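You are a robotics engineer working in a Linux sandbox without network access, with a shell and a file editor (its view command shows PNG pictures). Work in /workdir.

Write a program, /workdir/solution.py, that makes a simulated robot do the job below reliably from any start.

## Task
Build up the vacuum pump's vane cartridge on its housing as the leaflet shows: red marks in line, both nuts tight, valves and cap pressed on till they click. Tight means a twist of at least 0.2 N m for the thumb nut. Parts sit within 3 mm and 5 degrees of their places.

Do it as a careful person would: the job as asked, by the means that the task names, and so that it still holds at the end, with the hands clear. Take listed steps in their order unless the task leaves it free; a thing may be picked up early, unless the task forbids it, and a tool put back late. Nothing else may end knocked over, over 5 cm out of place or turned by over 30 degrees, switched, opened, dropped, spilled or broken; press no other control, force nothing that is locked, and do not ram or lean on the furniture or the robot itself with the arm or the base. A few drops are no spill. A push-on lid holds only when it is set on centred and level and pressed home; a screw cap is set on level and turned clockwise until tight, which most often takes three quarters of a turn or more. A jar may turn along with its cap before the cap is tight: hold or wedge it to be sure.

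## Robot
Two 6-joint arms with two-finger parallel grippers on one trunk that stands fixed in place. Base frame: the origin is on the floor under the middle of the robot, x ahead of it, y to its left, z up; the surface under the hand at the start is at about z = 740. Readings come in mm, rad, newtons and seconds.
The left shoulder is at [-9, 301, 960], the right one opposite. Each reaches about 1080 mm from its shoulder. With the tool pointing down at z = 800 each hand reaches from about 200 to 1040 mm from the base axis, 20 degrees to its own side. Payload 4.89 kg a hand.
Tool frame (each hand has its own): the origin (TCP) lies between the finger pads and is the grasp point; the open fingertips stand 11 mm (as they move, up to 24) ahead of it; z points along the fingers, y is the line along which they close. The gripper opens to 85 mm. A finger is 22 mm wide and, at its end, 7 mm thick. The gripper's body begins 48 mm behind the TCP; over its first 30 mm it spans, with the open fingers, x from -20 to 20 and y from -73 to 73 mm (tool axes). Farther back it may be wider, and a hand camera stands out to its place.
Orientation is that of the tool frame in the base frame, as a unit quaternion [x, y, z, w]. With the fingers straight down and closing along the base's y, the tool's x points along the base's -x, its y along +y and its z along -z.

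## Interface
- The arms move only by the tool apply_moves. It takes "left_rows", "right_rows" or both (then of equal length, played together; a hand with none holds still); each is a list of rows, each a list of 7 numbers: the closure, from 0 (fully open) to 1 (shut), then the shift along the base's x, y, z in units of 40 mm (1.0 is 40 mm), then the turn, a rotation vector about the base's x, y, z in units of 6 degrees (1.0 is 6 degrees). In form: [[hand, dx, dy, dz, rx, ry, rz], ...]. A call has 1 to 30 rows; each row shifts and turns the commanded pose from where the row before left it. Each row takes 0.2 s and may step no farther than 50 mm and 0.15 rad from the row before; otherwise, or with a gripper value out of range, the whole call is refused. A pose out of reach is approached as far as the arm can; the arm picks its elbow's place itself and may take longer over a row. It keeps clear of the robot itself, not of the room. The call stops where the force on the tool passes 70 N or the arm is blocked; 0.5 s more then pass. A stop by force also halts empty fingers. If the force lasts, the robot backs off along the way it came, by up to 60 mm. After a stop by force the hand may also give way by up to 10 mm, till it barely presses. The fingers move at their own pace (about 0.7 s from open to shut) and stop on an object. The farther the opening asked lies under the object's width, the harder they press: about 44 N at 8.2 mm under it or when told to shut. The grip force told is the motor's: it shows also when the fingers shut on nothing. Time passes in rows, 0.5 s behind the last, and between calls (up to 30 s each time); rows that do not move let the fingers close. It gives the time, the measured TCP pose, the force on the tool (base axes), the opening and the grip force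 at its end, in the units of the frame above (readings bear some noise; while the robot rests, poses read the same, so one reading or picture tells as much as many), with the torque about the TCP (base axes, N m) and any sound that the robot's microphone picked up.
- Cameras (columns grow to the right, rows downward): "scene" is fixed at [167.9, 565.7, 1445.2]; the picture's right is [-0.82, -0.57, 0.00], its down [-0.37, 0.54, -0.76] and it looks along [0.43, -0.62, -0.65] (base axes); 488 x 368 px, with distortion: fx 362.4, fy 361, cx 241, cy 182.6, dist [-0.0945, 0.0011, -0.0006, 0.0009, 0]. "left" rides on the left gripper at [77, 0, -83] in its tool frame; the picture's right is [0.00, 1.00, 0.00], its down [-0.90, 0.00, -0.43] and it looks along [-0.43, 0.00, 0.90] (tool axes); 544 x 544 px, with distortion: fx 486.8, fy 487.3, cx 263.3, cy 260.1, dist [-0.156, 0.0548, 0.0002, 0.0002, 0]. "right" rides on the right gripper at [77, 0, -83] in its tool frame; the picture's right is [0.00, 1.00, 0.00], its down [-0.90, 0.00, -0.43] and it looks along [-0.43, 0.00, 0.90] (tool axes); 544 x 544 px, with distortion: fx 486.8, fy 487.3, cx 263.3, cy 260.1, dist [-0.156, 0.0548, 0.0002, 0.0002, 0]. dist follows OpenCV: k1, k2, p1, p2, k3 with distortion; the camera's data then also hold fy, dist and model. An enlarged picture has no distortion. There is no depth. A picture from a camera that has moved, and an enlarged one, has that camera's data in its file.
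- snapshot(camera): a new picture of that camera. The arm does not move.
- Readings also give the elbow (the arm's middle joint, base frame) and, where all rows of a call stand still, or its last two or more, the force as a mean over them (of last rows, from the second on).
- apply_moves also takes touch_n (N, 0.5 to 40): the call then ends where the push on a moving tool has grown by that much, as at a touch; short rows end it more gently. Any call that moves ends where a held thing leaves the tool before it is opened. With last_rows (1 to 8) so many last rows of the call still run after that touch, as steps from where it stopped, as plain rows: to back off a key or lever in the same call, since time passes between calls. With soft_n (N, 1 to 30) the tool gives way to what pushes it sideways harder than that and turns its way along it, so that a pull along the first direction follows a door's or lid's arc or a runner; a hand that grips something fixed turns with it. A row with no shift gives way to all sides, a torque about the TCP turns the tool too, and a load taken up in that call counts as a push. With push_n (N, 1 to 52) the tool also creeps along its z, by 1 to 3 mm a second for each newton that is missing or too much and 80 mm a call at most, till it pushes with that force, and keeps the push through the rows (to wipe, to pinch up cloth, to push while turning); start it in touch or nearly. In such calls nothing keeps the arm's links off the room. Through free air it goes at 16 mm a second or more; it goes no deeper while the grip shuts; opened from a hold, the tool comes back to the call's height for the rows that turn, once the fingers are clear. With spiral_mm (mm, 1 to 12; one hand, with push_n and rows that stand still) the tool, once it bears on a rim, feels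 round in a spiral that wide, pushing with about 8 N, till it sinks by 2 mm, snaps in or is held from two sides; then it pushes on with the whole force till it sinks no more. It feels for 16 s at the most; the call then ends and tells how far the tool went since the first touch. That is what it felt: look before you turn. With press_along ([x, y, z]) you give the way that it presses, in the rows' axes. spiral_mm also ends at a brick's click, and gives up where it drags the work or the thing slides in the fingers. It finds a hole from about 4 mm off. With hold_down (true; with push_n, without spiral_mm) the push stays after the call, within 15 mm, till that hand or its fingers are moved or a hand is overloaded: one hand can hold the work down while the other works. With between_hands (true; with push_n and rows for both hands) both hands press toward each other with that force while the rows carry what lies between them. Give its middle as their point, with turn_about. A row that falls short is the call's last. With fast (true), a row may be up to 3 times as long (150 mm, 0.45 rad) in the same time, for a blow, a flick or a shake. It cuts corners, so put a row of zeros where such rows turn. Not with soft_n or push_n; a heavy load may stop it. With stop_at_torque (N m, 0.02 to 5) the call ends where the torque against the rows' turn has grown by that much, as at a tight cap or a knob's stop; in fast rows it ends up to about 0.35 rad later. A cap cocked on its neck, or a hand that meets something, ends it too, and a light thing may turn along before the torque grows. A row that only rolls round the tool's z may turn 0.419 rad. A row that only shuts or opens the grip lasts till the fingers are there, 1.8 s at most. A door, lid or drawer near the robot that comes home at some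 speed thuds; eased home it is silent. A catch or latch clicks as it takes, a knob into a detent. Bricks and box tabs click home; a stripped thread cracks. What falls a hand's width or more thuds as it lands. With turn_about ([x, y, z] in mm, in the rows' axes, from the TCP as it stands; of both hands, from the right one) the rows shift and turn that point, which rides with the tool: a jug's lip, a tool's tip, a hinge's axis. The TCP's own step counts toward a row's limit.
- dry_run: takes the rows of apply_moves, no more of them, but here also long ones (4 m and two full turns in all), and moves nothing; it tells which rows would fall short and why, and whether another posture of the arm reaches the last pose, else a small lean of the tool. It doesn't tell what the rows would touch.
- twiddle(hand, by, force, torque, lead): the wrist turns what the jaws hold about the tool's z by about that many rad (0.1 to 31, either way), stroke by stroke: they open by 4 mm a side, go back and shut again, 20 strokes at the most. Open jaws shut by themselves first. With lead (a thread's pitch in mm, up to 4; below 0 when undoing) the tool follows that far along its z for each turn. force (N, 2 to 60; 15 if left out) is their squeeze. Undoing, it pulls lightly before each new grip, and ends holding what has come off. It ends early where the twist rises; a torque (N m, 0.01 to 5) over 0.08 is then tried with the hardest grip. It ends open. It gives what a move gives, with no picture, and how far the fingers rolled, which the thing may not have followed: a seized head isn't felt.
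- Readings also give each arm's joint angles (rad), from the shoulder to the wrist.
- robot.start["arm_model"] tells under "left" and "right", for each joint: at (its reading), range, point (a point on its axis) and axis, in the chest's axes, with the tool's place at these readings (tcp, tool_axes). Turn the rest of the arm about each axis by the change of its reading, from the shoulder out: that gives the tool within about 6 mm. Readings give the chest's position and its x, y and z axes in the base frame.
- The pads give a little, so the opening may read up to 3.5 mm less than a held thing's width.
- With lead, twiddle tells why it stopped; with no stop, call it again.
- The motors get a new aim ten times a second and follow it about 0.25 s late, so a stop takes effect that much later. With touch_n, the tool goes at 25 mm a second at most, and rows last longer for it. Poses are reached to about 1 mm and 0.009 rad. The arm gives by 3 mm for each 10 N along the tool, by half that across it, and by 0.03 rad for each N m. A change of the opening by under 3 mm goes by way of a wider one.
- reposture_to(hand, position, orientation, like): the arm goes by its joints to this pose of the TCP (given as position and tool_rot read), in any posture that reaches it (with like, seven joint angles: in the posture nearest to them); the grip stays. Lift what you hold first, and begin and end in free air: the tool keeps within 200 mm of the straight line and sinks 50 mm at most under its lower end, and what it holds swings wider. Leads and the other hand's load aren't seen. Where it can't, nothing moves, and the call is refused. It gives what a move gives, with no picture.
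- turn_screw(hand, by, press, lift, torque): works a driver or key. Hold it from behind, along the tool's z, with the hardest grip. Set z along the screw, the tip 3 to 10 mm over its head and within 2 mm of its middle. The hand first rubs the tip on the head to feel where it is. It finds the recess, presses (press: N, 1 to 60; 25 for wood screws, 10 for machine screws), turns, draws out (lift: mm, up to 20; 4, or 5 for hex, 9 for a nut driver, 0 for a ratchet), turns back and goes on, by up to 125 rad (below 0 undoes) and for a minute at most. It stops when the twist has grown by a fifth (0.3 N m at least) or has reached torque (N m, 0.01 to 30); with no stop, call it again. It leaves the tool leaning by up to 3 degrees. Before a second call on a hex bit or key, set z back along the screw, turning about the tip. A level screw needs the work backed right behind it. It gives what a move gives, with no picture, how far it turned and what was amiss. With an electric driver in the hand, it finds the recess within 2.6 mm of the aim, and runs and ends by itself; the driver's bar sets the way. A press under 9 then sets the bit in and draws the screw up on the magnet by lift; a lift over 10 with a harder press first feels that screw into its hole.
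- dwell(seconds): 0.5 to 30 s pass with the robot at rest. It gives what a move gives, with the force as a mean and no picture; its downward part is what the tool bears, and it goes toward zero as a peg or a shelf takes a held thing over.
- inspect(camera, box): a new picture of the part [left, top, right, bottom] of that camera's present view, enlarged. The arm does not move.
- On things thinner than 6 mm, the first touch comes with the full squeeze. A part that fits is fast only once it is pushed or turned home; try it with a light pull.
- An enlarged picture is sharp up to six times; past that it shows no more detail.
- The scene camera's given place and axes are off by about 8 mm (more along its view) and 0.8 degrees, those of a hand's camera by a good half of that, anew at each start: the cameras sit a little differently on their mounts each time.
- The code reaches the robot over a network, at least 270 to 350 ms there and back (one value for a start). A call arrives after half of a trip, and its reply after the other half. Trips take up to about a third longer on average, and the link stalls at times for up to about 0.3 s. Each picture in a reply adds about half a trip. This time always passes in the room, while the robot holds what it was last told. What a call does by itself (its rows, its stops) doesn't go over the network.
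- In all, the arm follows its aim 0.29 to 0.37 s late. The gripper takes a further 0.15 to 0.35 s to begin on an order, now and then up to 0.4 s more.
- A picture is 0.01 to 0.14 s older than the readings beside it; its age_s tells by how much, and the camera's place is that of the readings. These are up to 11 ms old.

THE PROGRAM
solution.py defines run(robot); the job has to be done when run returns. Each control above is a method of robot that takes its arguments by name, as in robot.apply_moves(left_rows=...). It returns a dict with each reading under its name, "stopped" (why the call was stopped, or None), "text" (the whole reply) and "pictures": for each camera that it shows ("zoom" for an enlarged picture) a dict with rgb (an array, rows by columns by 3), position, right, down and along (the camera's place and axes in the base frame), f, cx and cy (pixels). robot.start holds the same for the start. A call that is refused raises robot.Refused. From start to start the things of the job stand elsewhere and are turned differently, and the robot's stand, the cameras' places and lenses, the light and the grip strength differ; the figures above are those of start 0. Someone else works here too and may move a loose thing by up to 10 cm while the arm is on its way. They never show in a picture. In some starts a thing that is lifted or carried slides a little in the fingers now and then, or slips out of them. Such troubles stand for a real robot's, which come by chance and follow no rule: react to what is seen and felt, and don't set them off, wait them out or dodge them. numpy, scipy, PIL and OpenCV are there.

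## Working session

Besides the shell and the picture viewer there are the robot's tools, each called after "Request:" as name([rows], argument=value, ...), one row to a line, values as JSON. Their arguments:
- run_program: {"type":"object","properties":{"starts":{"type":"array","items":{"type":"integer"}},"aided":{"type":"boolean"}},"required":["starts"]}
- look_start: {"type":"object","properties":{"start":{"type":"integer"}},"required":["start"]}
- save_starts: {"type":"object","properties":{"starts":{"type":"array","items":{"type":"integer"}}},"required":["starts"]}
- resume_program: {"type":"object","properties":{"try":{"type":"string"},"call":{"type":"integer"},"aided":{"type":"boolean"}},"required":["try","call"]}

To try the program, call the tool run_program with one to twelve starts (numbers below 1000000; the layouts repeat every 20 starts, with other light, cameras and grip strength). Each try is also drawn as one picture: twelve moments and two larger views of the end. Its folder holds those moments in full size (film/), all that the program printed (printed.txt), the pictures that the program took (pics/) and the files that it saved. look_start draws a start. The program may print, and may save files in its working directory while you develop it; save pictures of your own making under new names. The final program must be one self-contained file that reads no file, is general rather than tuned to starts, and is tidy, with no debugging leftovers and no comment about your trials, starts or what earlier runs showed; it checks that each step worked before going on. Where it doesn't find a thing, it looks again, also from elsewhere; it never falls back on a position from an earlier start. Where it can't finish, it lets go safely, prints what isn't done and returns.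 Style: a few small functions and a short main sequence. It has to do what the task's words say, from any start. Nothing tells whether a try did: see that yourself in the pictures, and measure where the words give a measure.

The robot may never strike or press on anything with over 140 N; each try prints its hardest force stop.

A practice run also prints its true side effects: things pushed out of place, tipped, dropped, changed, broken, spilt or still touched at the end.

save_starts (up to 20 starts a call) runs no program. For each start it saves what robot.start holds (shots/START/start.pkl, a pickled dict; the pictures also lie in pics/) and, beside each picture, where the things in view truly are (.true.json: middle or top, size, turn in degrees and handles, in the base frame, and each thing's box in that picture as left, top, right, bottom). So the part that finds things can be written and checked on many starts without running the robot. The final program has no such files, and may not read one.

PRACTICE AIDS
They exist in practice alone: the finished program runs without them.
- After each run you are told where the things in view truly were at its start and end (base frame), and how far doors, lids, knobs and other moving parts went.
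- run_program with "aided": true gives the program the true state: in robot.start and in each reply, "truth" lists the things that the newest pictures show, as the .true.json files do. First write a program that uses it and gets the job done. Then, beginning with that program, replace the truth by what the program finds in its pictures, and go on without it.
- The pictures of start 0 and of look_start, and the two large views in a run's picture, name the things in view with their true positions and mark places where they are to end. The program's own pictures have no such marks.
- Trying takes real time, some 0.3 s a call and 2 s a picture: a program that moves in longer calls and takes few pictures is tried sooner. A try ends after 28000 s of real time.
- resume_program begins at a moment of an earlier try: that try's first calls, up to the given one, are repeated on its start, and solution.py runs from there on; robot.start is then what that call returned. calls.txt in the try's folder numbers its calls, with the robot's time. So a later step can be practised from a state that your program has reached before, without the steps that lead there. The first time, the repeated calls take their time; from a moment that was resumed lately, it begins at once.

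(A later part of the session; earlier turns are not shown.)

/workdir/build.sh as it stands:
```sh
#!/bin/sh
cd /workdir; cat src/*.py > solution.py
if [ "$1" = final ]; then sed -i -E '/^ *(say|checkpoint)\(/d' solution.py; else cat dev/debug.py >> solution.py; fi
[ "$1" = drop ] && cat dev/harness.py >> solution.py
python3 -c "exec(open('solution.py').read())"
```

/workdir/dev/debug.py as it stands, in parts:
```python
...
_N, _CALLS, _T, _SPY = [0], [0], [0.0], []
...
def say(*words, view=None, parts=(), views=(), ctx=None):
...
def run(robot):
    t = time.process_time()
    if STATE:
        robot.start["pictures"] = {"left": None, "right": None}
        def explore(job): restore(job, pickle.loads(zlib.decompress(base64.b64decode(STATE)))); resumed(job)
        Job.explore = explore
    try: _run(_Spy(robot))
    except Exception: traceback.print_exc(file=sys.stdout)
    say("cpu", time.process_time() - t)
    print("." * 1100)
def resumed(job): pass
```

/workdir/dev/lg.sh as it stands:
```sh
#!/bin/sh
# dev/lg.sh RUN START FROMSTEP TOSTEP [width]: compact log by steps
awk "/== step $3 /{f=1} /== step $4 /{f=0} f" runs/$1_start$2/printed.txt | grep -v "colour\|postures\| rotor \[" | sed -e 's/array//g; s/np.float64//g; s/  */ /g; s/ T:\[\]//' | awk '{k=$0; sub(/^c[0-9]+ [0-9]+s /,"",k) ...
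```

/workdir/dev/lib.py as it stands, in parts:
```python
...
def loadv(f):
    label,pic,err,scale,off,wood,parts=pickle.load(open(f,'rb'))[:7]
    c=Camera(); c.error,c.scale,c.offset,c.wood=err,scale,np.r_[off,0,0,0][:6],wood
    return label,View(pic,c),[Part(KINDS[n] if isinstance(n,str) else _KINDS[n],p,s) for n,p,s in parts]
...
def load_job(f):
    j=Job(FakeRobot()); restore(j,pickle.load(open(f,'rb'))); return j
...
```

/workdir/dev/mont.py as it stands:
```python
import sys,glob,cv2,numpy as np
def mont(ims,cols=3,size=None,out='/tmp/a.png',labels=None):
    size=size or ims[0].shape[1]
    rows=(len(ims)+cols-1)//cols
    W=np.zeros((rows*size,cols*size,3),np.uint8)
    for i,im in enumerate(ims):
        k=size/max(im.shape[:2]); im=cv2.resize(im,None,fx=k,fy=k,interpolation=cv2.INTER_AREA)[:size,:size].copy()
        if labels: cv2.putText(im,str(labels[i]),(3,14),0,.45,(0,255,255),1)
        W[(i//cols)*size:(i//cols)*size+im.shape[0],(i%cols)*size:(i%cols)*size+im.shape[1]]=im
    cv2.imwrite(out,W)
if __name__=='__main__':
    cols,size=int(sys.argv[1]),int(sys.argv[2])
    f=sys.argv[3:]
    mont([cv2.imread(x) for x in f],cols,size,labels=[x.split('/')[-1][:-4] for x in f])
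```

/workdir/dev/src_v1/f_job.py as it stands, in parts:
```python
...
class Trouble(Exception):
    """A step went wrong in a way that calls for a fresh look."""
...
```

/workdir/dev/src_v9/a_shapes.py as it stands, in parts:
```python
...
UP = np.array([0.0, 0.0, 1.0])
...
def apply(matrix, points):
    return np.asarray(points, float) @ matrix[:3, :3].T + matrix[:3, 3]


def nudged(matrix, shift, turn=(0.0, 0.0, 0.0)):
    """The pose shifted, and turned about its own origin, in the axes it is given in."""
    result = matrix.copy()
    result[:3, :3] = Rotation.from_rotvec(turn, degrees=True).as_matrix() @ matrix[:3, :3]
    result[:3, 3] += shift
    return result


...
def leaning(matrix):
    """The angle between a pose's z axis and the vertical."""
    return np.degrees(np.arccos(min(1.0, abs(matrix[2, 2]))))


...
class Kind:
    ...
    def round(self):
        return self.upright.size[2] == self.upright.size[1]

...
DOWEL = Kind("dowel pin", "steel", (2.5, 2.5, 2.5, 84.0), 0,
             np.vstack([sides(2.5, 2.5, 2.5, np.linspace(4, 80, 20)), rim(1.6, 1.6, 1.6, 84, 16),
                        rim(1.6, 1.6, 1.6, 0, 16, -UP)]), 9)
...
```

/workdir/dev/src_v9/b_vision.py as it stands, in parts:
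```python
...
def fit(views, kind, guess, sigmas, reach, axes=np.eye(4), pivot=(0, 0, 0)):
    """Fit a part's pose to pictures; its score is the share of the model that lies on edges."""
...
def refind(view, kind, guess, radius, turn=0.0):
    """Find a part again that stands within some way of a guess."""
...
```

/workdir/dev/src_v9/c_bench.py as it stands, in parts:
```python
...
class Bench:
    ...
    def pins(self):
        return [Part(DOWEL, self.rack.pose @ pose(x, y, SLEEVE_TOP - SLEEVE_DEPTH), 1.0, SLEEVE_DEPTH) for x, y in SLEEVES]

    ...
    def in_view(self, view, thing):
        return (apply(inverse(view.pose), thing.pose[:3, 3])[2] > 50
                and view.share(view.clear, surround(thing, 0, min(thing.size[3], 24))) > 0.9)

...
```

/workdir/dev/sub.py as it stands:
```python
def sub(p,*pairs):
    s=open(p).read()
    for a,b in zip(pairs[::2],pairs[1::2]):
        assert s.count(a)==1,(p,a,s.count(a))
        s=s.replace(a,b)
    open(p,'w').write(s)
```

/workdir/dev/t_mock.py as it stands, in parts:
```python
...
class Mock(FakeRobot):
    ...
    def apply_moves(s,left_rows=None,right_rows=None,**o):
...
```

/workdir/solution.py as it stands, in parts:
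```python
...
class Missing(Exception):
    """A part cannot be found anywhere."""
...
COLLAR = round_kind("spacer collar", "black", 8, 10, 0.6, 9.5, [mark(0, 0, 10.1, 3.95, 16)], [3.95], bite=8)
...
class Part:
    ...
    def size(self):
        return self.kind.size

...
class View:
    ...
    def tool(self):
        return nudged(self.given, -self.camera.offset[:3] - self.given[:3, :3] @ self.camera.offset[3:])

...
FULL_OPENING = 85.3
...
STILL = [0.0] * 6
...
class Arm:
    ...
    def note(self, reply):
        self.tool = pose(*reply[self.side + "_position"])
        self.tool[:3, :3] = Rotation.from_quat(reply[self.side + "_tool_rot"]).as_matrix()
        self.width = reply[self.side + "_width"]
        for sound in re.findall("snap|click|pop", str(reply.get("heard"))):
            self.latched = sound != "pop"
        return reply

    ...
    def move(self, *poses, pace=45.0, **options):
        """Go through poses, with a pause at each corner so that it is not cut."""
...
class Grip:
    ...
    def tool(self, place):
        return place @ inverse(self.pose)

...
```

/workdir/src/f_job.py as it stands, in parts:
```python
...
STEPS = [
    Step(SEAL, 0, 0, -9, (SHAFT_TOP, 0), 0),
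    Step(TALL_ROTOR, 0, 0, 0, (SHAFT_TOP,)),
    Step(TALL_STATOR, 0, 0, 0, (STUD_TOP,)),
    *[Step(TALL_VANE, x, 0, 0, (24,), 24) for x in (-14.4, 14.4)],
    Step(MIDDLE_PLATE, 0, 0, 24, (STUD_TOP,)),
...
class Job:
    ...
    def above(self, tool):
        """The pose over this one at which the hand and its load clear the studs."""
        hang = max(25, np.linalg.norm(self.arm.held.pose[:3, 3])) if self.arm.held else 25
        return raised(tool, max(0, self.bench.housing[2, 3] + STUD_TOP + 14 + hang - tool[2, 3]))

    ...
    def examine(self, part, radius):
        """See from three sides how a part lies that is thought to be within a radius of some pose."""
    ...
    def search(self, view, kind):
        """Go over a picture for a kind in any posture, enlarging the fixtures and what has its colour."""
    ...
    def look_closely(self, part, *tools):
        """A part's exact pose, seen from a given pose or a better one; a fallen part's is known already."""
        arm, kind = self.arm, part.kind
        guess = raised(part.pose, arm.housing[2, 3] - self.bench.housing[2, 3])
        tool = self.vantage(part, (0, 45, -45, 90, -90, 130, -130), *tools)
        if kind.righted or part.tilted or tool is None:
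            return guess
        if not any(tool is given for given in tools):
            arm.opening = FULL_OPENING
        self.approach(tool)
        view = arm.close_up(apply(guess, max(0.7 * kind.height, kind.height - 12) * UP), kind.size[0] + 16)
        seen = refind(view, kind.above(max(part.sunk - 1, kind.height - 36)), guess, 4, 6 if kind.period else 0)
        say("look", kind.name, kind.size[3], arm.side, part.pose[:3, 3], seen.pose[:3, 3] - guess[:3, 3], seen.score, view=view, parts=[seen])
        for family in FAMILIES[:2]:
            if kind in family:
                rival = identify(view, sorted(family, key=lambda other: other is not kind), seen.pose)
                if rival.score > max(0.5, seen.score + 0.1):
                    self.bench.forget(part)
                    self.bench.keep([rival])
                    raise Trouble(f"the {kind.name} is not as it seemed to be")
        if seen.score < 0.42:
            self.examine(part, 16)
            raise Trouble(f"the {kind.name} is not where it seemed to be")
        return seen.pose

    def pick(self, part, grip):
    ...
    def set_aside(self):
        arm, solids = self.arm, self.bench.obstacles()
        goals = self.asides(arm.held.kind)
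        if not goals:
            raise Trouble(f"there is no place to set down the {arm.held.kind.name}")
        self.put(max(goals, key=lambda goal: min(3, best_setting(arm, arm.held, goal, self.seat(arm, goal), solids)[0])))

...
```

View /tmp/a.png

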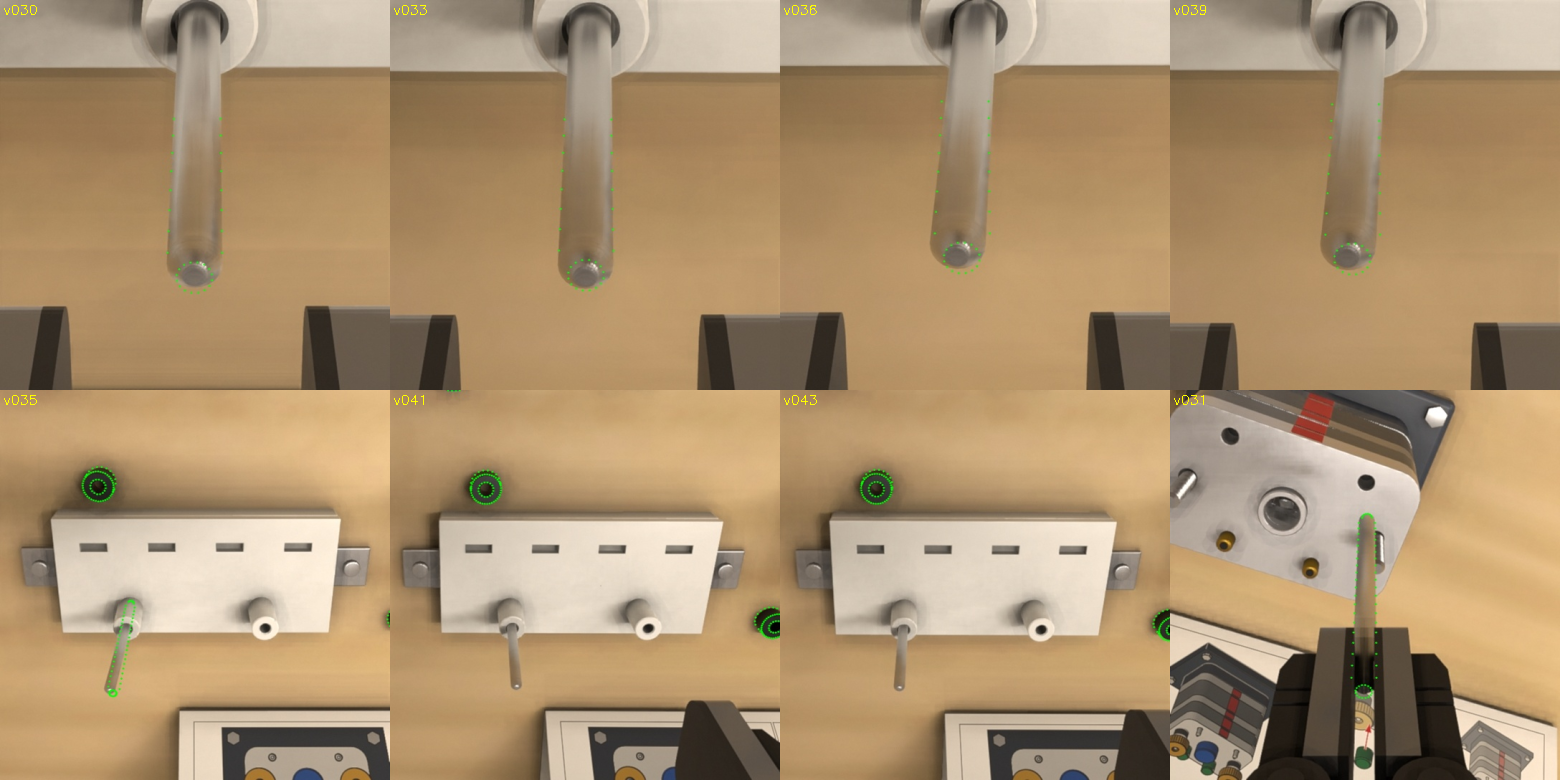

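```bash
cd /workdir && export OMP_NUM_THREADS=1 OPENBLAS_NUM_THREADS=1; python3 - <<'E'
import re,glob,collections
S=collections.defaultdict(list)
for f in glob.glob('/workdir/runs/0[12][2349]_*/printed.txt'):
    if f.split('/')[-2][:3] not in('019','022','023','024'): continue
    for l in open(f):
        m=re.match(r'c(\d+) \d+s look ([a-z ]+?) [\d.]+ (left|right) \[.*?\] \[(.*?)\] ([\d.]+) \[v(\d+)',l)
        if m: S[m[2]].append((float(m[5]),f.split('/')[-2][:3]+'_'+f.split('start')[-1].split('/')[0]+':'+m[6]))
for k,v in S.items():
    v.sort(); print(k,len(v),v[len(v)//2][0],[x for x in v if x[0]<0.58 and k!='dowel pin'])
E
cat > /tmp/r.py <<'E'
exec(open('/workdir/dev/lib.py').read())
d='/workdir/runs/024_start231'
j=load_job(sorted(glob.glob(d+'/state_*.pkl'))[-1]); b=j.bench; out=[]
for f in sorted(glob.glob(d+'/v*.pkl'))[33:120]:
    label,v,parts=loadv(f)
    if 'search' in label and v.given_f>500 and all(b.in_view(v,p) for p in b.pins()):
        out.append([round(float(refind(v,DOWEL.above(48),p.pose,3).score),2) for p in b.pins()])
print(np.array(out).T)
E
python3 /tmp/r.py
```

```text
shaft seal 50 0.89 [(0.0, '022_182:1')]
tall rotor 57 0.7 [(0.0, '019_162:3'), (0.0, '019_163:3'), (0.0, '019_177:3'), (0.0, '022_186:3'), (0.0, '024_227:3')]
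tall stator 53 0.69 [(0.01, '022_187:5'), (0.04, '024_225:5'), (0.48, '019_160:5'), (0.57, '019_163:7')]
tall vane 98 0.8 [(0.33, '022_182:17'), (0.56, '024_230:7')]
middle plate 54 0.72 [(0.54, '019_173:11')]
short rotor 50 0.73 [(0.56, '022_190:13')]
short stator 55 0.71 [(0.0, '019_160:17'), (0.11, '023_218:15'), (0.57, '019_161:17'), (0.57, '022_193:15')]
short vane 125 0.85 []
end cover 49 0.68 [(0.52, '024_231:28'), (0.56, '019_178:33')]
dowel pin 110 0.57 []
spacer collar 95 0.85 [(0.0, '023_224:35')]
thumb nut 104 0.73 [(0.0, '019_164:37'), (0.4, '019_160:44'), (0.56, '019_164:39')]
bearing cap 42 0.84 []
exhaust valve 92 0.95 []
[[0.02 0.   0.   0.   0.26 0.16 0.09 0.   0.11 0.24 0.   0.   0.   0.   0.   0.27 0.01 0.   0.09]
 [0.56 0.61 0.58 0.56 0.57 0.54 0.   0.58 0.51 0.53 0.57 0.56 0.59 0.6  0.56 0.58 0.55 0.56 0.55]]
```

```bash
cd /workdir && export OMP_NUM_THREADS=1 OPENBLAS_NUM_THREADS=1; diff -r dev/src_v9 src | grep '^[<>]' | cut -c1-150; cat > /tmp/r.py <<'E'
exec(open('/workdir/dev/lib.py').read())
import re
rows=[]
for f in sorted(glob.glob('/workdir/runs/02[34]_*/printed.txt')):
    d=f.rsplit('/',1)[0]; n=0
    for l in open(f):
        m=re.match(r'c(\d+) \d+s look dowel.* ([\d.]+) \[v(\d+)',l)
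        if m and (n:=n+1)<6:
            label,v,parts=loadv(f'{d}/v{int(m[3]):03d}.pkl'); p=parts[0]; k=DOWEL.above(48)
            q=fit([v],k,p.pose,(1,1,0,1,1,0),1,pivot=84*UP)
            away=max(refind(v,k,nudged(p.pose,[0,s,0]),4).score for s in (-12,12))
            rows.append((d[-3:],m[3],float(m[2]),round(float(q.score),2),round(leaning(q.pose),1),round(float(away),2),(apply(q.pose,80*UP)-apply(p.pose,80*UP)).round(1).tolist()))
for r in sorted(rows,key=lambda r:r[2])[:14]: print(*r)
print(max(r[5] for r in rows), min(r[3] for r in rows))
E
python3 /tmp/r.py
```

```text
<         return max(1.5, self.width - 4) < width < self.width + 2
>         """Whether fingers that stand so wide hold the part; gripped askew, it may swing to its narrow way."""
>         return max(1.5, min(self.width, 2 * self.kind.size[1]) - 4) < width < self.width + 2
<     skews = [0] if exact or a > 20 else [0, 90] if kind.righted else [0, 90, 75, 105, 60, 120]
>     skews = [0] if exact or a > 20 else [0, 90] if b > 2 else [0, 90, 15, -15, 75, 105, 60, 120]
<     if kind.righted and kind.size[3] > 5 and r < b:
>     if kind.round and r < b:
>         for part in bench.parts_of(kind):
>             if part.score < 0.7 and not part.sunk and not self.lacks(kind):
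>                 self.examine(part, 8)
<         self.bench.forget(part, doubt=True)
>         self.bench.forget(part, doubt=part.score < 0.9)
<             self.bench.parts.append(Part(step.kind, place, 1.0, step.surface - step.z))
>             self.bench.parts.append(Part(step.kind, place, 0.65, step.surface - step.z))
231 94 0.37 0.6 1.6 0.0 [-0.3, -0.4, 0.0]
231 39 0.39 0.62 1.6 0.0 [-0.3, -0.3, 0.0]
231 36 0.4 0.65 1.6 0.0 [-0.3, -0.3, 0.0]
242 25 0.47 0.52 0.7 0.17 [0.4, -0.0, 0.0]
212 24 0.48 0.49 1.1 0.08 [0.0, 0.0, 0.0]
226 24 0.49 0.5 0.8 0.17 [-0.1, -0.0, 0.0]
238 25 0.5 0.53 0.7 0.2 [-0.2, -0.0, 0.0]
227 28 0.52 0.58 1.1 0.23 [-0.1, -0.0, 0.0]
214 26 0.53 0.49 0.8 0.09 [0.0, 0.0, 0.0]
214 23 0.54 0.5 1.3 0.17 [0.0, -0.2, 0.0]
216 27 0.54 0.55 0.5 0.08 [-0.0, -0.0, 0.0]
215 24 0.55 0.64 0.7 0.08 [0.6, -0.1, 0.0]
231 30 0.55 0.59 0.7 0.08 [-0.2, -0.0, 0.0]
201 31 0.56 0.6 0.9 0.09 [-0.2, -0.1, 0.0]
0.29 0.49
```

```bash
cd /workdir && python3 - <<'E'
exec(open('dev/sub.py').read())
sub('src/f_job.py','''        if seen.score < 0.42:
            self.examine(part, 16)
            raise Trouble(f"the {kind.name} is not where it seemed to be")
        return seen.pose
''','''        if seen.score < (0.25 if kind in self.bench.upset else 0.42):  # an upset part has just been looked over
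            self.examine(part, 16)
            raise Trouble(f"the {kind.name} is not where it seemed to be")
        return seen.pose if seen.score > 0.42 else guess
''')
E
for k in 238 258; do echo "--- $k"; sh dev/lg.sh 024 $k 8 10 140 | grep -v " slot \| search " | head -52; done
```

```text
--- 238
c203 465s == step 8 short vane 
c205 468s plan (6.25, 1.95, 0.5, 15.6) [ 516.8 -194.56 739.09] -5.40 right plain direct 
c207 472s look short vane 15.60 right [ 516.8 -194.56 739.09] [0.76 0.22 0. ] 0.86 [v17]
c211 478s gripped 4.10 free 0 room 6.00 grip [-5. 0. 31.11] 0 16.90 slip [ 0.28 -0.48 -0.39] 
c215 488s off by [ 0.22 0.47 -0.1 ] [0. 0. 0.23] 
c216 490s lowered 0.13 
c220 499s check short vane True [0.29 0.27 2.1 ] 0.24 0.59 [v18]
c220 499s == step 9 short vane 
c226 512s examined short vane [ 682.02 -119.27 758.89] 8 12.50 [ 681.85 -118.42 757.34] 0 0.66 [e226]
c226 512s plan (7.8, 1.95, 0.5, 12.5) [ 681.85 -118.42 751.09] 116.15 right plain ((0.0), (-135.0)) 
c234 538s gripped 6.50 free 70 room 1.94 grip [-8.08 0. 29.48] 12 28.09 slip [0.04 0. 0.05] 
c237 548s lowered 4.30 
c245 564s examined short vane [ 580.93 -109.91 745.34] 8 15.60 [ 578.32 -108.87 746.89] 0 0.93 [e245]
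c245 564s plan (6.25, 1.95, 0.5, 15.6) [ 578.32 -108.87 739.09] 148.31 right plain direct 
c247 572s look short vane 15.60 right [ 578.32 -108.87 739.09] [0.31 0.16 0. ] 0.91 [v19]
c251 579s gripped 3.90 free 0 room 6.00 grip [ 4. -0. 31.11] 0 16.90 slip [-0.42 0.27 0.31] 
c252 581s ! apply_moves stopped in row 8 (right hand): the held thing left the tool; the commanded pose is now the measured one [] 
the short vane has left the fingers
c252 581s recover [ 590.6 -109.2 910.5] 0.20 
c262 601s examined short vane [ 578.35 -107.29 746.89] 8 15.60 [ 578.91 -107. 746.89] 0 0.95 [e262]
c268 619s examined short vane [ 578.91 -107. 746.89] 8 15.60 [ 579.12 -107.05 746.89] 0 0.94 [e268]
c268 619s plan (6.25, 1.95, 0.5, 15.6) [ 579.12 -107.05 739.09] -31.51 right plain direct 
c270 628s look short vane 15.60 right [ 579.12 -107.05 739.09] [ 0.45 -0.05 0. ] 0.89 [v21]
c275 636s gripped 3.90 free 0 room 6.00 grip [ 4. 0. 31.11] 0 16.90 slip [-0.25 0.39 0.21] 
c278 644s off by [ 0.01 0.05 -0.1 ] [ 0. -0. 0.03] 
c279 646s lowered 0.03 
c283 654s check short vane True [0.12 0.05 0.22] -0.08 0.50 [v22]
--- 258
c218 469s == step 8 short vane 
c224 483s examined short vane [ 516.16 -194.2 747.48] 8 15.60 [ 516.8 -194.22 747.48] 0 1.04 [e224]
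c224 483s plan (6.25, 1.95, 0.5, 15.6) [ 516.8 -194.22 739.68] -6.84 right plain direct 
c226 491s look short vane 15.60 right [ 516.8 -194.22 739.68] [0.51 0.12 0. ] 0.87 [v19]
c231 498s gripped 3.90 free 0 room 6.00 grip [-5. 0. 31.11] 0 16.90 slip [0.52 0.57 0.31] 
c237 511s off by [-0.09 0.18 0.12] [-0.16 -0. 0.13] 
c238 513s lowered -0.36 
c242 520s check short vane True [0.19 0.17 0.68] 0.75 0.76 [v20]
c242 520s == step 9 short vane 
c248 534s examined short vane [ 854.68 -322.56 747.48] 8 16 [ 851.23 -315.26 747.68] 0 0.00 [e248]
the short vane is no longer there
c248 534s recover [ 758.9 -345.2 905.4] 85.10 
c281 598s examined short vane [ 681.51 -118.88 759.48] 8 15.60 [ 681.9 -118.91 759.48] 0 0.81 [e281]
c281 598s plan (6.25, 1.95, 0.5, 15.6) [ 681.9 -118.91 751.68] 117.01 right plain ((0.0), (-120.0)) 
c283 611s look short vane 15.60 right [ 681.9 -118.91 751.68] [0.25 0.33 0. ] 0.72 [v31]
c290 625s gripped 6.70 free 60 room 2.01 grip [-7.33 -0. 33.01] 12 25.41 slip [-0.36 0.43 -0.15] 
c291 626s ! apply_moves stopped in row 4 (right hand): the held thing left the tool; the commanded pose is now the measured one [] 
the short vane has left the fingers
c291 626s recover [ 667.8 -119.5 851.5] 1.40 
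c295 632s check short vane False [-0.2 0.1 -0.06] -0.41 0.76 [v32]
c303 649s examined short vane [ 626.9 -105.93 747.48] 8 3.90 [ 630.36 -101.6 741.63] 0 1.04 [e303]
c309 667s examined short vane [ 630.36 -101.6 741.63] 8 3.90 [ 630.33 -101.67 741.63] 0 1.04 [e309]
c309 667s plan (7.8, 6.25, 0.5, 3.9) [ 630.33 -101.67 739.68] 160.93 right turn ((0.0), (-120.0)) 
c313 681s gripped 12.60 free 0 room 6.00 grip [-8.2 0. 28.72] 55 25.50 slip [-0.22 -0.77 -0.69] 
c317 696s lowered -0.51 
c325 714s examined short vane [ 595.99 -109.75 747.48] 8 15.60 [ 596.39 -109.74 747.48] 0 1.05 [e325]
c325 714s plan (6.25, 1.95, 0.5, 15.6) [ 596.39 -109.74 739.68] 111.78 right plain direct 
c327 724s look short vane 15.60 right [ 596.39 -109.74 739.68] [ 0.26 -0.6 0. ] 0.86 [v34]
c331 730s gripped 4.00 free 0 room 6.00 grip [-4. -0. 31.11] 0 16.90 slip [0.05 0.43 0.42] 
c333 740s off by [-0.24 0.19 1.01] [ 0.16 0. -0.12] 
c334 742s lowered -0.36 
c338 750s check short vane True [ 0.35 0.12 -0.15] 0.17 0.83 [v35]
```

```bash
cd /workdir && python3 - <<'E'
import re,glob,collections
n=0
for f in sorted(glob.glob('/workdir/runs/0[12][2349]_*/printed.txt')):
    if f.split('/')[-2][:3] not in('019','022','023','024'): continue
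    L=open(f).read().split('\n'); n+=1; out=[]
    for i,l in enumerate(L):
        if ' plan ' in l: p=[float(x) for x in re.search(r'\) \[(.*?)\]',l)[1].split()]
        if 'has left the fingers' in l:
            row=re.search(r'row (\d+)',L[i-1]); r=re.search(r'recover \[(.*?)\]',L[i+1])
            q=[float(x) for x in r[1].split()] if r else [0,0,0]
            out.append(f"{l[4:-21]}:r{row and row[1]} d{((q[0]-p[0])**2+(q[1]-p[1])**2)**.5:.0f}")
    if out: print(f.split('/')[-2][-3:],'; '.join(out))
print(n)
E
cat dev/debug.py | head -48
```

```text
160 thumb nut:r10 d115; thumb nut:r2 d371
161 tall vane:r7 d55; short vane:r8 d10; short vane:r29 d23; dowel pin:r8 d74
162 tall stator:r8 d40; thumb nut:r2 d302
169 thumb nut:r16 d272
172 short rotor:r10 d47
173 short vane:r27 d142; short vane:r6 d19
174 middle plate:r8 d23; exhaust valve:r7 d131
178 middle plate:r8 d19; end cover:r19 d184
016 tall rotor:r17 d287
160 short rotor:r13 d243
182 tall rotor:r8 d29; tall rotor:r8 d57; tall vane:r8 d72; tall vane:r7 d7
186 short vane:r7 d3
199 short rotor:r8 d31; end cover:r8 d13
016 tall rotor:r8 d16
201 shaft seal:r7 d4
204 tall stator:r6 d30; short vane:r12 d154; short vane:r9 d20
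209 dowel pin:r12 d219; thumb nut:r16 d272
216 tall rotor:r8 d19
217 end cover:r8 d5
231 short vane:r12 d174; dowel pin:r7 d39
238 short vane:r8 d12
240 shaft seal:r12 d134; short stator:r8 d19
242 short stator:r9 d76
258 short stator:r8 d18; short vane:r4 d14; thumb nut:r16 d330
48


# ---- dev only
import pickle, time, re, traceback, sys, base64, zlib
np.set_printoptions(precision=2, suppress=True, linewidth=200)
_N, _CALLS, _T, _SPY = [0], [0], [0.0], []
_KINDS = [SEAL, TALL_ROTOR, SHORT_ROTOR, TALL_STATOR, SHORT_STATOR, TALL_VANE, SHORT_VANE, MIDDLE_PLATE, COVER, DOWEL, COLLAR, NUT, CAP, VALVE, HOUSING, RACK]
_KINDS += [f for k in _KINDS for f in FALLEN.get(k, [])]
def _kid(kind): return next(i for i, k in enumerate(_KINDS) if k.name == kind.name and k.size == kind.size and np.allclose(k.turn, kind.turn))
def say(*words, view=None, parts=(), views=(), ctx=None):
    tag = ""
    if ctx:
        job, part, radius = ctx; tag = f"[e{_CALLS[0]}]"
        pickle.dump(dict(bench={k: _pack(v) for k, v in vars(job.bench).items()}, part=_pack(part), index=next((i for i, p in enumerate(job.bench.parts) if p is part), None), radius=radius, seen=_pack(parts[0]), truth=_SPY[0].truth,
                         views=[(v.picture, v.camera.error, v.camera.scale, v.camera.offset, v.camera.wood) for v in views]), open(f"e{_CALLS[0]:04d}.pkl", "wb"))
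        tag += " T:" + str([(t["centre"], t.get("tilt")) for t in _SPY[0].truth or [] if t["name"] == words[1]])
    if view is not None:
        _N[0] += 1; tag = f"[v{_N[0]}]"
        im = view.rgb[..., ::-1].copy()
        for p in (parts if words[0] == "search" else parts[:1]):
            e = moved(p.kind.edges, p.pose); e = e[showing(e, view.pose[:3, 3])]
            for u in view.project(e[:, 0]):
                if abs(u).max() < 2000: cv2.circle(im, (int(u[0] * 8), int(u[1] * 8)), 6, (0, 255, 0), -1, cv2.LINE_AA, 3)
        cv2.imwrite(f"v{_N[0]:03d}.jpg", im)
        pickle.dump((words[0], view.picture, view.camera.error, view.camera.scale, view.camera.offset, view.camera.wood, [(_kid(p.kind), p.pose, p.score) for p in parts], _SPY[0].truth), open(f"v{_N[0]:03d}.pkl", "wb"))
        if _SPY[0].truth and words[0] in ("check", "search"):
            tag += " T:" + str([(t["centre"], t.get("tilt")) for t in _SPY[0].truth if t["name"] == words[1]])
    print(f"c{_CALLS[0]} {_T[0]:.0f}s", *[f"{w:.2f}" if isinstance(w, float) else w for w in words], tag, flush=True)
_view_init = View.__init__
def _init(self, picture, camera):
    _view_init(self, picture, camera); self.picture = dict(picture)
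View.__init__ = _init
def _pack(x):
    if isinstance(x, Part): return ("P", _kid(x.kind), x.pose, float(x.score), x.sunk)
    if isinstance(x, Solid): return ("S", x.pose, x.size)
    if isinstance(x, Grip): return ("G", _kid(x.kind), x.pose, x.width, x.opened)
    if isinstance(x, set): return ("K", [_kid(k) for k in x])
    if isinstance(x, list): return [_pack(v) for v in x]
    if isinstance(x, tuple) and isinstance(x[0], Kind): return ("D", _kid(x[0]), x[1])
    return x
def _unpack(x):
    if isinstance(x, list): return [_unpack(v) for v in x]
    if isinstance(x, tuple) and isinstance(x[0], str):
        return {"P": lambda k, *r: Part(_KINDS[k], *r), "S": Solid, "G": lambda k, *r: Grip(_KINDS[k], *r), "D": lambda k, at: (_KINDS[k], at), "K": lambda l: {_KINDS[k] for k in l}}[x[0]](*x[1:])
    return x
def checkpoint(job):
    state = dict(bench={k: _pack(v) for k, v in vars(job.bench).items()}, todo=len(job.todo), arm=job.arms.index(job.arm),
                 arms=[(dict(vars(a.camera)), a.housing, a.opening, _pack(a.held), {k: (v if k != "rgb" else [0] * len(v)) for k, v in a.lens.items()}, a.base) for a in job.arms])
```

```bash
cd /workdir && export OMP_NUM_THREADS=1 OPENBLAS_NUM_THREADS=1; grep -n "upset else 0.42" src/f_job.py; cat > dev/stress.py <<'E'

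# ---- dev only: in aided runs, let parts go during the carry and see whether the job still gets done
_RESULTS = []
_plain_run = _run
def _run(robot):
    if not robot.start.get("truth"): return _plain_run(robot)
    rng = np.random.default_rng(int(robot.start["left_position"][0] * 10) + int(robot.start["pictures"]["left"]["f"] * 100))
    _bring, _play, _complete, _snapshot = Job.bring, Arm.play, Job.complete, Arm.snapshot
    S = dict(armed=False, left=0, t0=1e9)
    class Slow(Exception): pass
    def bring(self, step):
        S["armed"] = S["left"] > 0 and step in self.todo
        try: return _bring(self, step)
        finally: S["armed"] = False
    def play(self, rows, **options):
        if not (S["armed"] and self.held and not options and len(rows) > 6): return _play(self, rows, **options)
        S["left"] -= 1
        k = int(rng.integers(4, 8) if rng.random() < 0.4 else rng.integers(4, max(5, min(len(rows) - 4, 25))))
        g = [self.opening] * k + [self.held.width + 4] * 5
        self.note(self.robot.apply_moves(**{self.side + "_rows": [[float(v) for v in (1 - w / FULL_OPENING, *r)] for w, r in zip(g, (rows + [STILL] * 9)[:k + 3] + [STILL] * 2)]}))
        name, self.held = self.held.kind.name, None; say("DROPPED", name, k, len(rows), self.tool[:3, 3])
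        raise Trouble(f"the {name} has left the fingers")
    def snapshot(self):
        if _T[0] - S["t0"] > 620: raise Slow()
        return _snapshot(self)
    def complete(self, step):
        S["left"] = dropped = int(rng.random() < CHANCE.get(step.kind.name, 0.27) and _T[0] < 1900); S["t0"] = _T[0]
        try: _complete(self, step); result = "ok"
        except (Trouble, Missing, Slow) as e: result = "FAILED-" + type(e).__name__
        if dropped or result != "ok": _RESULTS.append(f"{STEPS.index(step)} {step.kind.name} {result} {_T[0] - S['t0']:.0f}s")
        if result != "ok":
            if step.kind.size[0] > 15 or step.kind is COLLAR or _T[0] > 1500: raise Missing("stress test failed")
            if self.arm.held: self.set_aside()
            self.arm.move(self.above(self.arm.tool))
    Job.bring, Arm.play, Job.complete, Arm.snapshot = bring, play, complete, snapshot
    _plain_run(robot)
_outer = run
def run(robot):
    _outer(robot); print("RESULTS", "; ".join(_RESULTS))
CHANCE = {"dowel pin": 0.45}
E
python3 - <<'E'
exec(open('dev/sub.py').read())
sub('dev/debug.py','print("." * 1100)','print("." * 2500)')
sub('build.sh','python3 -c','[ "$1" = stress ] && cat dev/stress.py >> solution.py\npython3 -c')
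E
./build.sh stress; tail -3 solution.py
```

```text
306:        if seen.score < (0.25 if kind in self.bench.upset else 0.42):  # an upset part has just been looked over
def run(robot):
    _outer(robot); print("RESULTS", "; ".join(_RESULTS))
CHANCE = {"dowel pin": 0.45}
```

Request:
run_program(starts=[500,501,502,503,504,505,506,507,508,509,510,511], aided=true)

```text
start 500: the program ran to its end; ended at 2062 s after 743 calls; force stops 0; side effects: none; picture: runs/025_start500/film.png
truly, at the start (base frame, mm): shaft seal middle [790.0, -171.0, 744.0], turned 15.0 degrees; tall rotor middle [780.0, -56.0, 752.0], turned -8.0 degrees; tall stator middle [534.0, 112.0, 752.0], turned -99.0 degrees; tall vane middle [728.0, -206.0, 764.0], turned -90.0 degrees; tall vane middle [728.0, -242.0, 764.0], turned -90.0 degrees; short rotor middle [660.0, 210.0, 748.0], turned -47.0 degrees; short stator middle [565.0, 302.0, 748.0], turned -32.0 degrees; short vane middle [629.0, -102.0, 748.0], turned -17.0 degrees; short vane middle [653.0, -1.0, 748.0], turned 47.0 degrees; middle plate middle [658.0, 77.0, 745.0], turned 112.0 degrees; end cover middle [544.0, -347.0, 749.0], turned 80.0 degrees; dowel pin middle [764.0, -224.0, 794.0], turned -90.0 degrees; spacer collar middle [575.0, -249.0, 745.0], turned -172.0 degrees; dowel pin middle [764.0, -296.0, 794.0], turned -90.0 degrees; spacer collar middle [508.0, -437.0, 745.0], turned 32.0 degrees; thumb nut middle [501.0, -75.0, 747.0], turned -77.0 degrees
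truly, at the end (base frame, mm): tall stator middle [716.0, -60.0, 792.0], turned -90.0 degrees; short stator middle [716.0, -60.0, 822.0], turned -90.0 degrees; middle plate middle [716.0, -60.0, 809.0], turned 90.0 degrees; end cover middle [716.0, -60.0, 839.0], turned -90.0 degrees; dowel pin middle [695.0, -34.0, 810.0], turned -70.0 degrees; spacer collar middle [716.0, -96.0, 847.0], turned 170.0 degrees; dowel pin middle [696.0, -86.0, 810.0], turned -4.0 degrees; spacer collar middle [715.0, -22.0, 847.0], turned 52.0 degrees; thumb nut middle [716.0, -23.0, 859.0], turned -149.0 degrees; exhaust valve middle [735.0, -43.0, 848.0], turned -173.0 degrees; thumb nut middle [716.0, -97.0, 859.0], turned 6.0 degrees; exhaust valve middle [735.0, -77.0, 848.0], turned 45.0 degrees; bearing cap middle [716.0, -60.0, 848.0], turned 40.0 degrees; spreader disc middle [576.0, 400.0, 745.0], turned -90.0 degrees; brass strainer middle [576.0, 495.0, 745.0], turned -90.0 degrees; paper cartridge middle [676.0, 400.0, 766.0], turned -90.0 degrees
.........................................................................................................................................................................................................................................................................................................................................................................................................................................................................................................................................................................................................................................................................................................................................................................................................................................................................................................................................................................................................................................................................................................................................................................................................................................................................................................................................................................................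..............................................................................................................................................................................................................................................................................................................................................................................................................................................................................................................................................................................................................................................................................................................................................................................................................................................................................................................................................................................................................................................................................
RESULTS 5 middle plate ok 190s; 12 dowel pin ok 122s; 14 spacer collar ok 75s; 16 thumb nut ok 335s; 17 bearing cap ok 242s

start 501: the program ran to its end; ended at 2252 s after 819 calls; force stops 0; side effects: none; picture: runs/025_start501/film.png
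truly, at the start (base frame, mm): shaft seal middle [511.0, 52.0, 744.0], turned -141.0 degrees; tall rotor middle [698.0, 191.0, 752.0], turned -34.0 degrees; tall stator middle [625.0, 95.0, 752.0], turned 154.0 degrees; tall vane middle [728.0, -206.0, 764.0], turned -90.0 degrees; tall vane middle [728.0, -242.0, 764.0], turned -90.0 degrees; short rotor middle [716.0, 271.0, 748.0], turned -143.0 degrees; short stator middle [600.0, 207.0, 748.0], turned 88.0 degrees; short vane middle [649.0, -221.0, 748.0], turned 38.0 degrees; short vane middle [711.0, -121.0, 760.0], turned 88.0 degrees; middle plate middle [746.0, 74.0, 745.0], turned 77.0 degrees; end cover middle [597.0, -81.0, 749.0], turned -57.0 degrees; dowel pin middle [764.0, -224.0, 794.0], turned -90.0 degrees; spacer collar middle [495.0, 147.0, 745.0], turned 174.0 degrees; dowel pin middle [764.0, -296.0, 794.0], turned -90.0 degrees; spacer collar middle [802.0, -131.0, 745.0], turned -57.0 degrees; thumb nut middle [585.0, -356.0, 747.0], turned -56.0 degrees
truly, at the end (base frame, mm): tall stator middle [716.0, -60.0, 792.0], turned -90.0 degrees; short stator middle [716.0, -60.0, 822.0], turned -90.0 degrees; middle plate middle [716.0, -60.0, 809.0], turned -90.0 degrees; end cover middle [716.0, -60.0, 839.0], turned -90.0 degrees; dowel pin middle [696.0, -34.0, 810.0], turned -70.0 degrees; spacer collar middle [716.0, -23.0, 847.0], turned 173.0 degrees; dowel pin middle [696.0, -86.0, 810.0], turned -177.0 degrees; spacer collar middle [716.0, -97.0, 847.0], turned -56.0 degrees; thumb nut middle [716.0, -97.0, 859.0], turned -52.0 degrees; exhaust valve middle [735.0, -77.0, 848.0], turned -127.0 degrees; thumb nut middle [716.0, -23.0, 859.0], turned 178.0 degrees; exhaust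 valve middle [735.0, -43.0, 848.0], turned 3.0 degrees; bearing cap middle [716.0, -60.0, 848.0], turned -44.0 degrees; spreader disc middle [576.0, 400.0, 745.0], turned -90.0 degrees; brass strainer middle [576.0, 495.0, 745.0], turned -90.0 degrees; paper cartridge middle [676.0, 400.0, 766.0], turned -90.0 degrees
...............................................................................................................................................................................................................................................................................................................................................................................................................................................................................................................................................................................................................................................................................................................................................................................................................................................................................................................................................................................................................................................................................................................................................................................................................................................................................................................................................................................................................................................................................................................................................................................................................................................................................................................................................................................................................................................................................................................................................................................................................................................................................................................................................................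.............................................................................................................................................................................................................................................................
RESULTS 2 tall stator ok 150s; 6 short rotor ok 66s; 9 short vane ok 263s; 12 dowel pin ok 151s; 15 thumb nut ok 246s; 17 bearing cap ok 70s; 19 exhaust valve ok 386s

start 502: the program ran to its end; ended at 1903 s after 738 calls; force stops 0; side effects: none; picture: runs/025_start502/film.png
truly, at the start (base frame, mm): shaft seal middle [635.0, -331.0, 744.0], turned -177.0 degrees; tall rotor middle [634.0, -138.0, 752.0], turned 124.0 degrees; tall stator middle [454.0, 95.0, 752.0], turned -83.0 degrees; tall vane middle [728.0, -206.0, 764.0], turned -90.0 degrees; tall vane middle [728.0, -242.0, 764.0], turned -90.0 degrees; short rotor middle [855.0, 257.0, 748.0], turned -50.0 degrees; short stator middle [740.0, 84.0, 748.0], turned -91.0 degrees; short vane middle [653.0, 63.0, 748.0], turned 81.0 degrees; short vane middle [605.0, -23.0, 748.0], turned -131.0 degrees; middle plate middle [629.0, 232.0, 745.0], turned 0.0 degrees; end cover middle [469.0, -217.0, 749.0], turned -52.0 degrees; dowel pin middle [764.0, -224.0, 794.0], turned -90.0 degrees; spacer collar middle [639.0, 77.0, 745.0], turned -7.0 degrees; dowel pin middle [764.0, -296.0, 794.0], turned -90.0 degrees; spacer collar middle [575.0, -174.0, 745.0], turned 142.0 degrees; thumb nut middle [426.0, -22.0, 747.0], turned 149.0 degrees
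truly, at the end (base frame, mm): tall stator middle [716.0, -60.0, 792.0], turned -90.0 degrees; short rotor middle [716.0, -60.0, 822.0], turned -90.0 degrees; short stator middle [716.0, -60.0, 822.0], turned -90.0 degrees; middle plate middle [716.0, -60.0, 809.0], turned -90.0 degrees; end cover middle [716.0, -60.0, 839.0], turned -90.0 degrees; dowel pin middle [695.0, -34.0, 810.0], turned -70.0 degrees; spacer collar middle [715.0, -23.0, 847.0], turned -31.0 degrees; dowel pin middle [696.0, -86.0, 810.0], turned -80.0 degrees; spacer collar middle [715.0, -97.0, 847.0], turned -142.0 degrees; thumb nut middle [716.0, -23.0, 859.0], turned 95.0 degrees; exhaust valve middle [735.0, -77.0, 848.0], turned -136.0 degrees; thumb nut middle [716.0, -97.0, 859.0], turned 135.0 degrees; exhaust valve middle [735.0, -43.0, 848.0], turned 160.0 degrees; bearing cap middle [716.0, -60.0, 848.0], turned -45.0 degrees; spreader disc middle [576.0, 400.0, 745.0], turned -90.0 degrees; paper cartridge middle [676.0, 400.0, 766.0], turned -90.0 degrees
......................................................................................................................................................................................................................................................................................................................................................................................................................................................................................................................................................................................................................................................................................................................................................................................................................................................................................................................................................................................................................................................................................................................................................................................................................................................................................................................................................................................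................................................................................................................................................................................................................................................................................................................................................................................................................................................................................................................................................................................................................................................................................................................................................................................................................................................................................................................................................................................................................................................................................
RESULTS 1 tall rotor ok 340s; 5 middle plate ok 83s; 9 short vane ok 149s; 13 spacer collar ok 94s; 14 spacer collar ok 294s

start 503: the program ran to its end; ended at 1005 s after 431 calls; force stops 0; side effects: none; picture: runs/025_start503/film.png
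truly, at the start (base frame, mm): shaft seal middle [802.0, -173.0, 744.0], turned 113.0 degrees; tall rotor middle [553.0, 241.0, 752.0], turned 148.0 degrees; tall stator middle [606.0, 116.0, 752.0], turned -117.0 degrees; tall vane middle [728.0, -206.0, 764.0], turned -90.0 degrees; tall vane middle [728.0, -242.0, 764.0], turned -90.0 degrees; short rotor middle [418.0, 7.0, 748.0], turned 120.0 degrees; short stator middle [684.0, 261.0, 748.0], turned -80.0 degrees; short vane middle [609.0, 33.0, 748.0], turned 173.0 degrees; short vane middle [618.0, -385.0, 748.0], turned -127.0 degrees; middle plate middle [732.0, 139.0, 745.0], turned -83.0 degrees; end cover middle [539.0, -259.0, 749.0], turned 90.0 degrees; dowel pin middle [764.0, -224.0, 794.0], turned -90.0 degrees; spacer collar middle [567.0, -29.0, 745.0], turned -11.0 degrees; dowel pin middle [764.0, -296.0, 794.0], turned -90.0 degrees; spacer collar middle [516.0, -127.0, 745.0], turned -140.0 degrees; thumb nut middle [800.0, -17.0, 747.0], turned -38.0 degrees
truly, at the end (base frame, mm): shaft seal middle [716.0, -60.0, 775.0], turned -34.0 degrees; tall rotor middle [515.0, 50.0, 758.0], turned -26.0 degrees; tall stator middle [606.0, 116.0, 752.0], turned -117.0 degrees; tall vane middle [728.0, -206.0, 764.0], turned -90.0 degrees; tall vane middle [728.0, -242.0, 764.0], turned -90.0 degrees; short rotor middle [418.0, 7.0, 748.0], turned 120.0 degrees; short stator middle [684.0, 261.0, 748.0], turned -80.0 degrees; short vane middle [609.0, 33.0, 748.0], turned 173.0 degrees; short vane middle [618.0, -385.0, 748.0], turned -127.0 degrees; middle plate middle [732.0, 139.0, 745.0], turned -83.0 degrees; end cover middle [539.0, -259.0, 749.0], turned 90.0 degrees; dowel pin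 middle [764.0, -224.0, 794.0], turned -90.0 degrees; spacer collar middle [567.0, -29.0, 745.0], turned -11.0 degrees; dowel pin middle [764.0, -296.0, 794.0], turned -90.0 degrees; spacer collar middle [516.0, -127.0, 745.0], turned -140.0 degrees; thumb nut middle [800.0, -17.0, 747.0], turned -38.0 degrees
........................................................................................................................................................................................................................................................................................................................................................................................................................................................................................................................................................................................................................................................................................................................................................................................................................................................................................................................................................................................................................................................................................................................................................................................................................................................................................................................................................................................................................................................................................................................................................................................................................................................................................................................................................................................................................................................................................................................................................................................................................................................................................................................................................................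...............................................................................................................................................................................................................................................................................................................................................................
RESULTS 0 shaft seal ok 298s; 1 tall rotor FAILED-Slow 625s

start 504: the program ran to its end; ended at 2047 s after 740 calls; force stops 0; side effects: none; picture: runs/025_start504/film.png
truly, at the start (base frame, mm): shaft seal middle [606.0, -104.0, 744.0], turned -81.0 degrees; tall rotor middle [726.0, 73.0, 752.0], turned -25.0 degrees; tall stator middle [972.0, 263.0, 752.0], turned 142.0 degrees; tall vane middle [828.0, -206.0, 764.0], turned -90.0 degrees; tall vane middle [828.0, -242.0, 764.0], turned -90.0 degrees; short rotor middle [772.0, 167.0, 748.0], turned -142.0 degrees; short stator middle [578.0, 75.0, 748.0], turned -176.0 degrees; short vane middle [765.0, -126.0, 748.0], turned 140.0 degrees; short vane middle [667.0, -4.0, 748.0], turned -62.0 degrees; middle plate middle [769.0, -201.0, 745.0], turned 87.0 degrees; end cover middle [533.0, -332.0, 749.0], turned -126.0 degrees; dowel pin middle [864.0, -224.0, 794.0], turned -90.0 degrees; spacer collar middle [756.0, -355.0, 745.0], turned 11.0 degrees; dowel pin middle [864.0, -296.0, 794.0], turned -90.0 degrees; spacer collar middle [781.0, -458.0, 745.0], turned -30.0 degrees; thumb nut middle [898.0, -180.0, 747.0], turned 150.0 degrees
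truly, at the end (base frame, mm): tall stator middle [816.0, -60.0, 792.0], turned -90.0 degrees; short rotor middle [816.0, -60.0, 822.0], turned -90.0 degrees; short stator middle [816.0, -60.0, 822.0], turned -90.0 degrees; middle plate middle [816.0, -60.0, 809.0], turned -90.0 degrees; end cover middle [816.0, -60.0, 839.0], turned -90.0 degrees; dowel pin middle [796.0, -34.0, 810.0], turned -70.0 degrees; spacer collar middle [816.0, -22.0, 847.0], turned -75.0 degrees; dowel pin middle [796.0, -86.0, 810.0], turned -79.0 degrees; spacer collar middle [816.0, -97.0, 847.0], turned 65.0 degrees; thumb nut middle [816.0, -23.0, 859.0], turned 142.0 degrees; exhaust valve middle [835.0, -43.0, 848.0], turned 84.0 degrees; thumb nut middle [816.0, -97.0, 859.0], turned -116.0 degrees; exhaust valve middle [835.0, -77.0, 848.0], turned -159.0 degrees; bearing cap middle [816.0, -60.0, 848.0], turned -26.0 degrees; spreader disc middle [676.0, 400.0, 745.0], turned -90.0 degrees; brass strainer middle [676.0, 495.0, 745.0], turned -90.0 degrees
........................................................................................................................................................................................................................................................................................................................................................................................................................................................................................................................................................................................................................................................................................................................................................................................................................................................................................................................................................................................................................................................................................................................................................................................................................................................................................................................................................................................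........................................................................................................................................................................................................................................................................................................................................................................................................................................................................................................................................................................................................................................................................................................................................................................................................................................................................................................................................................................................................................................................
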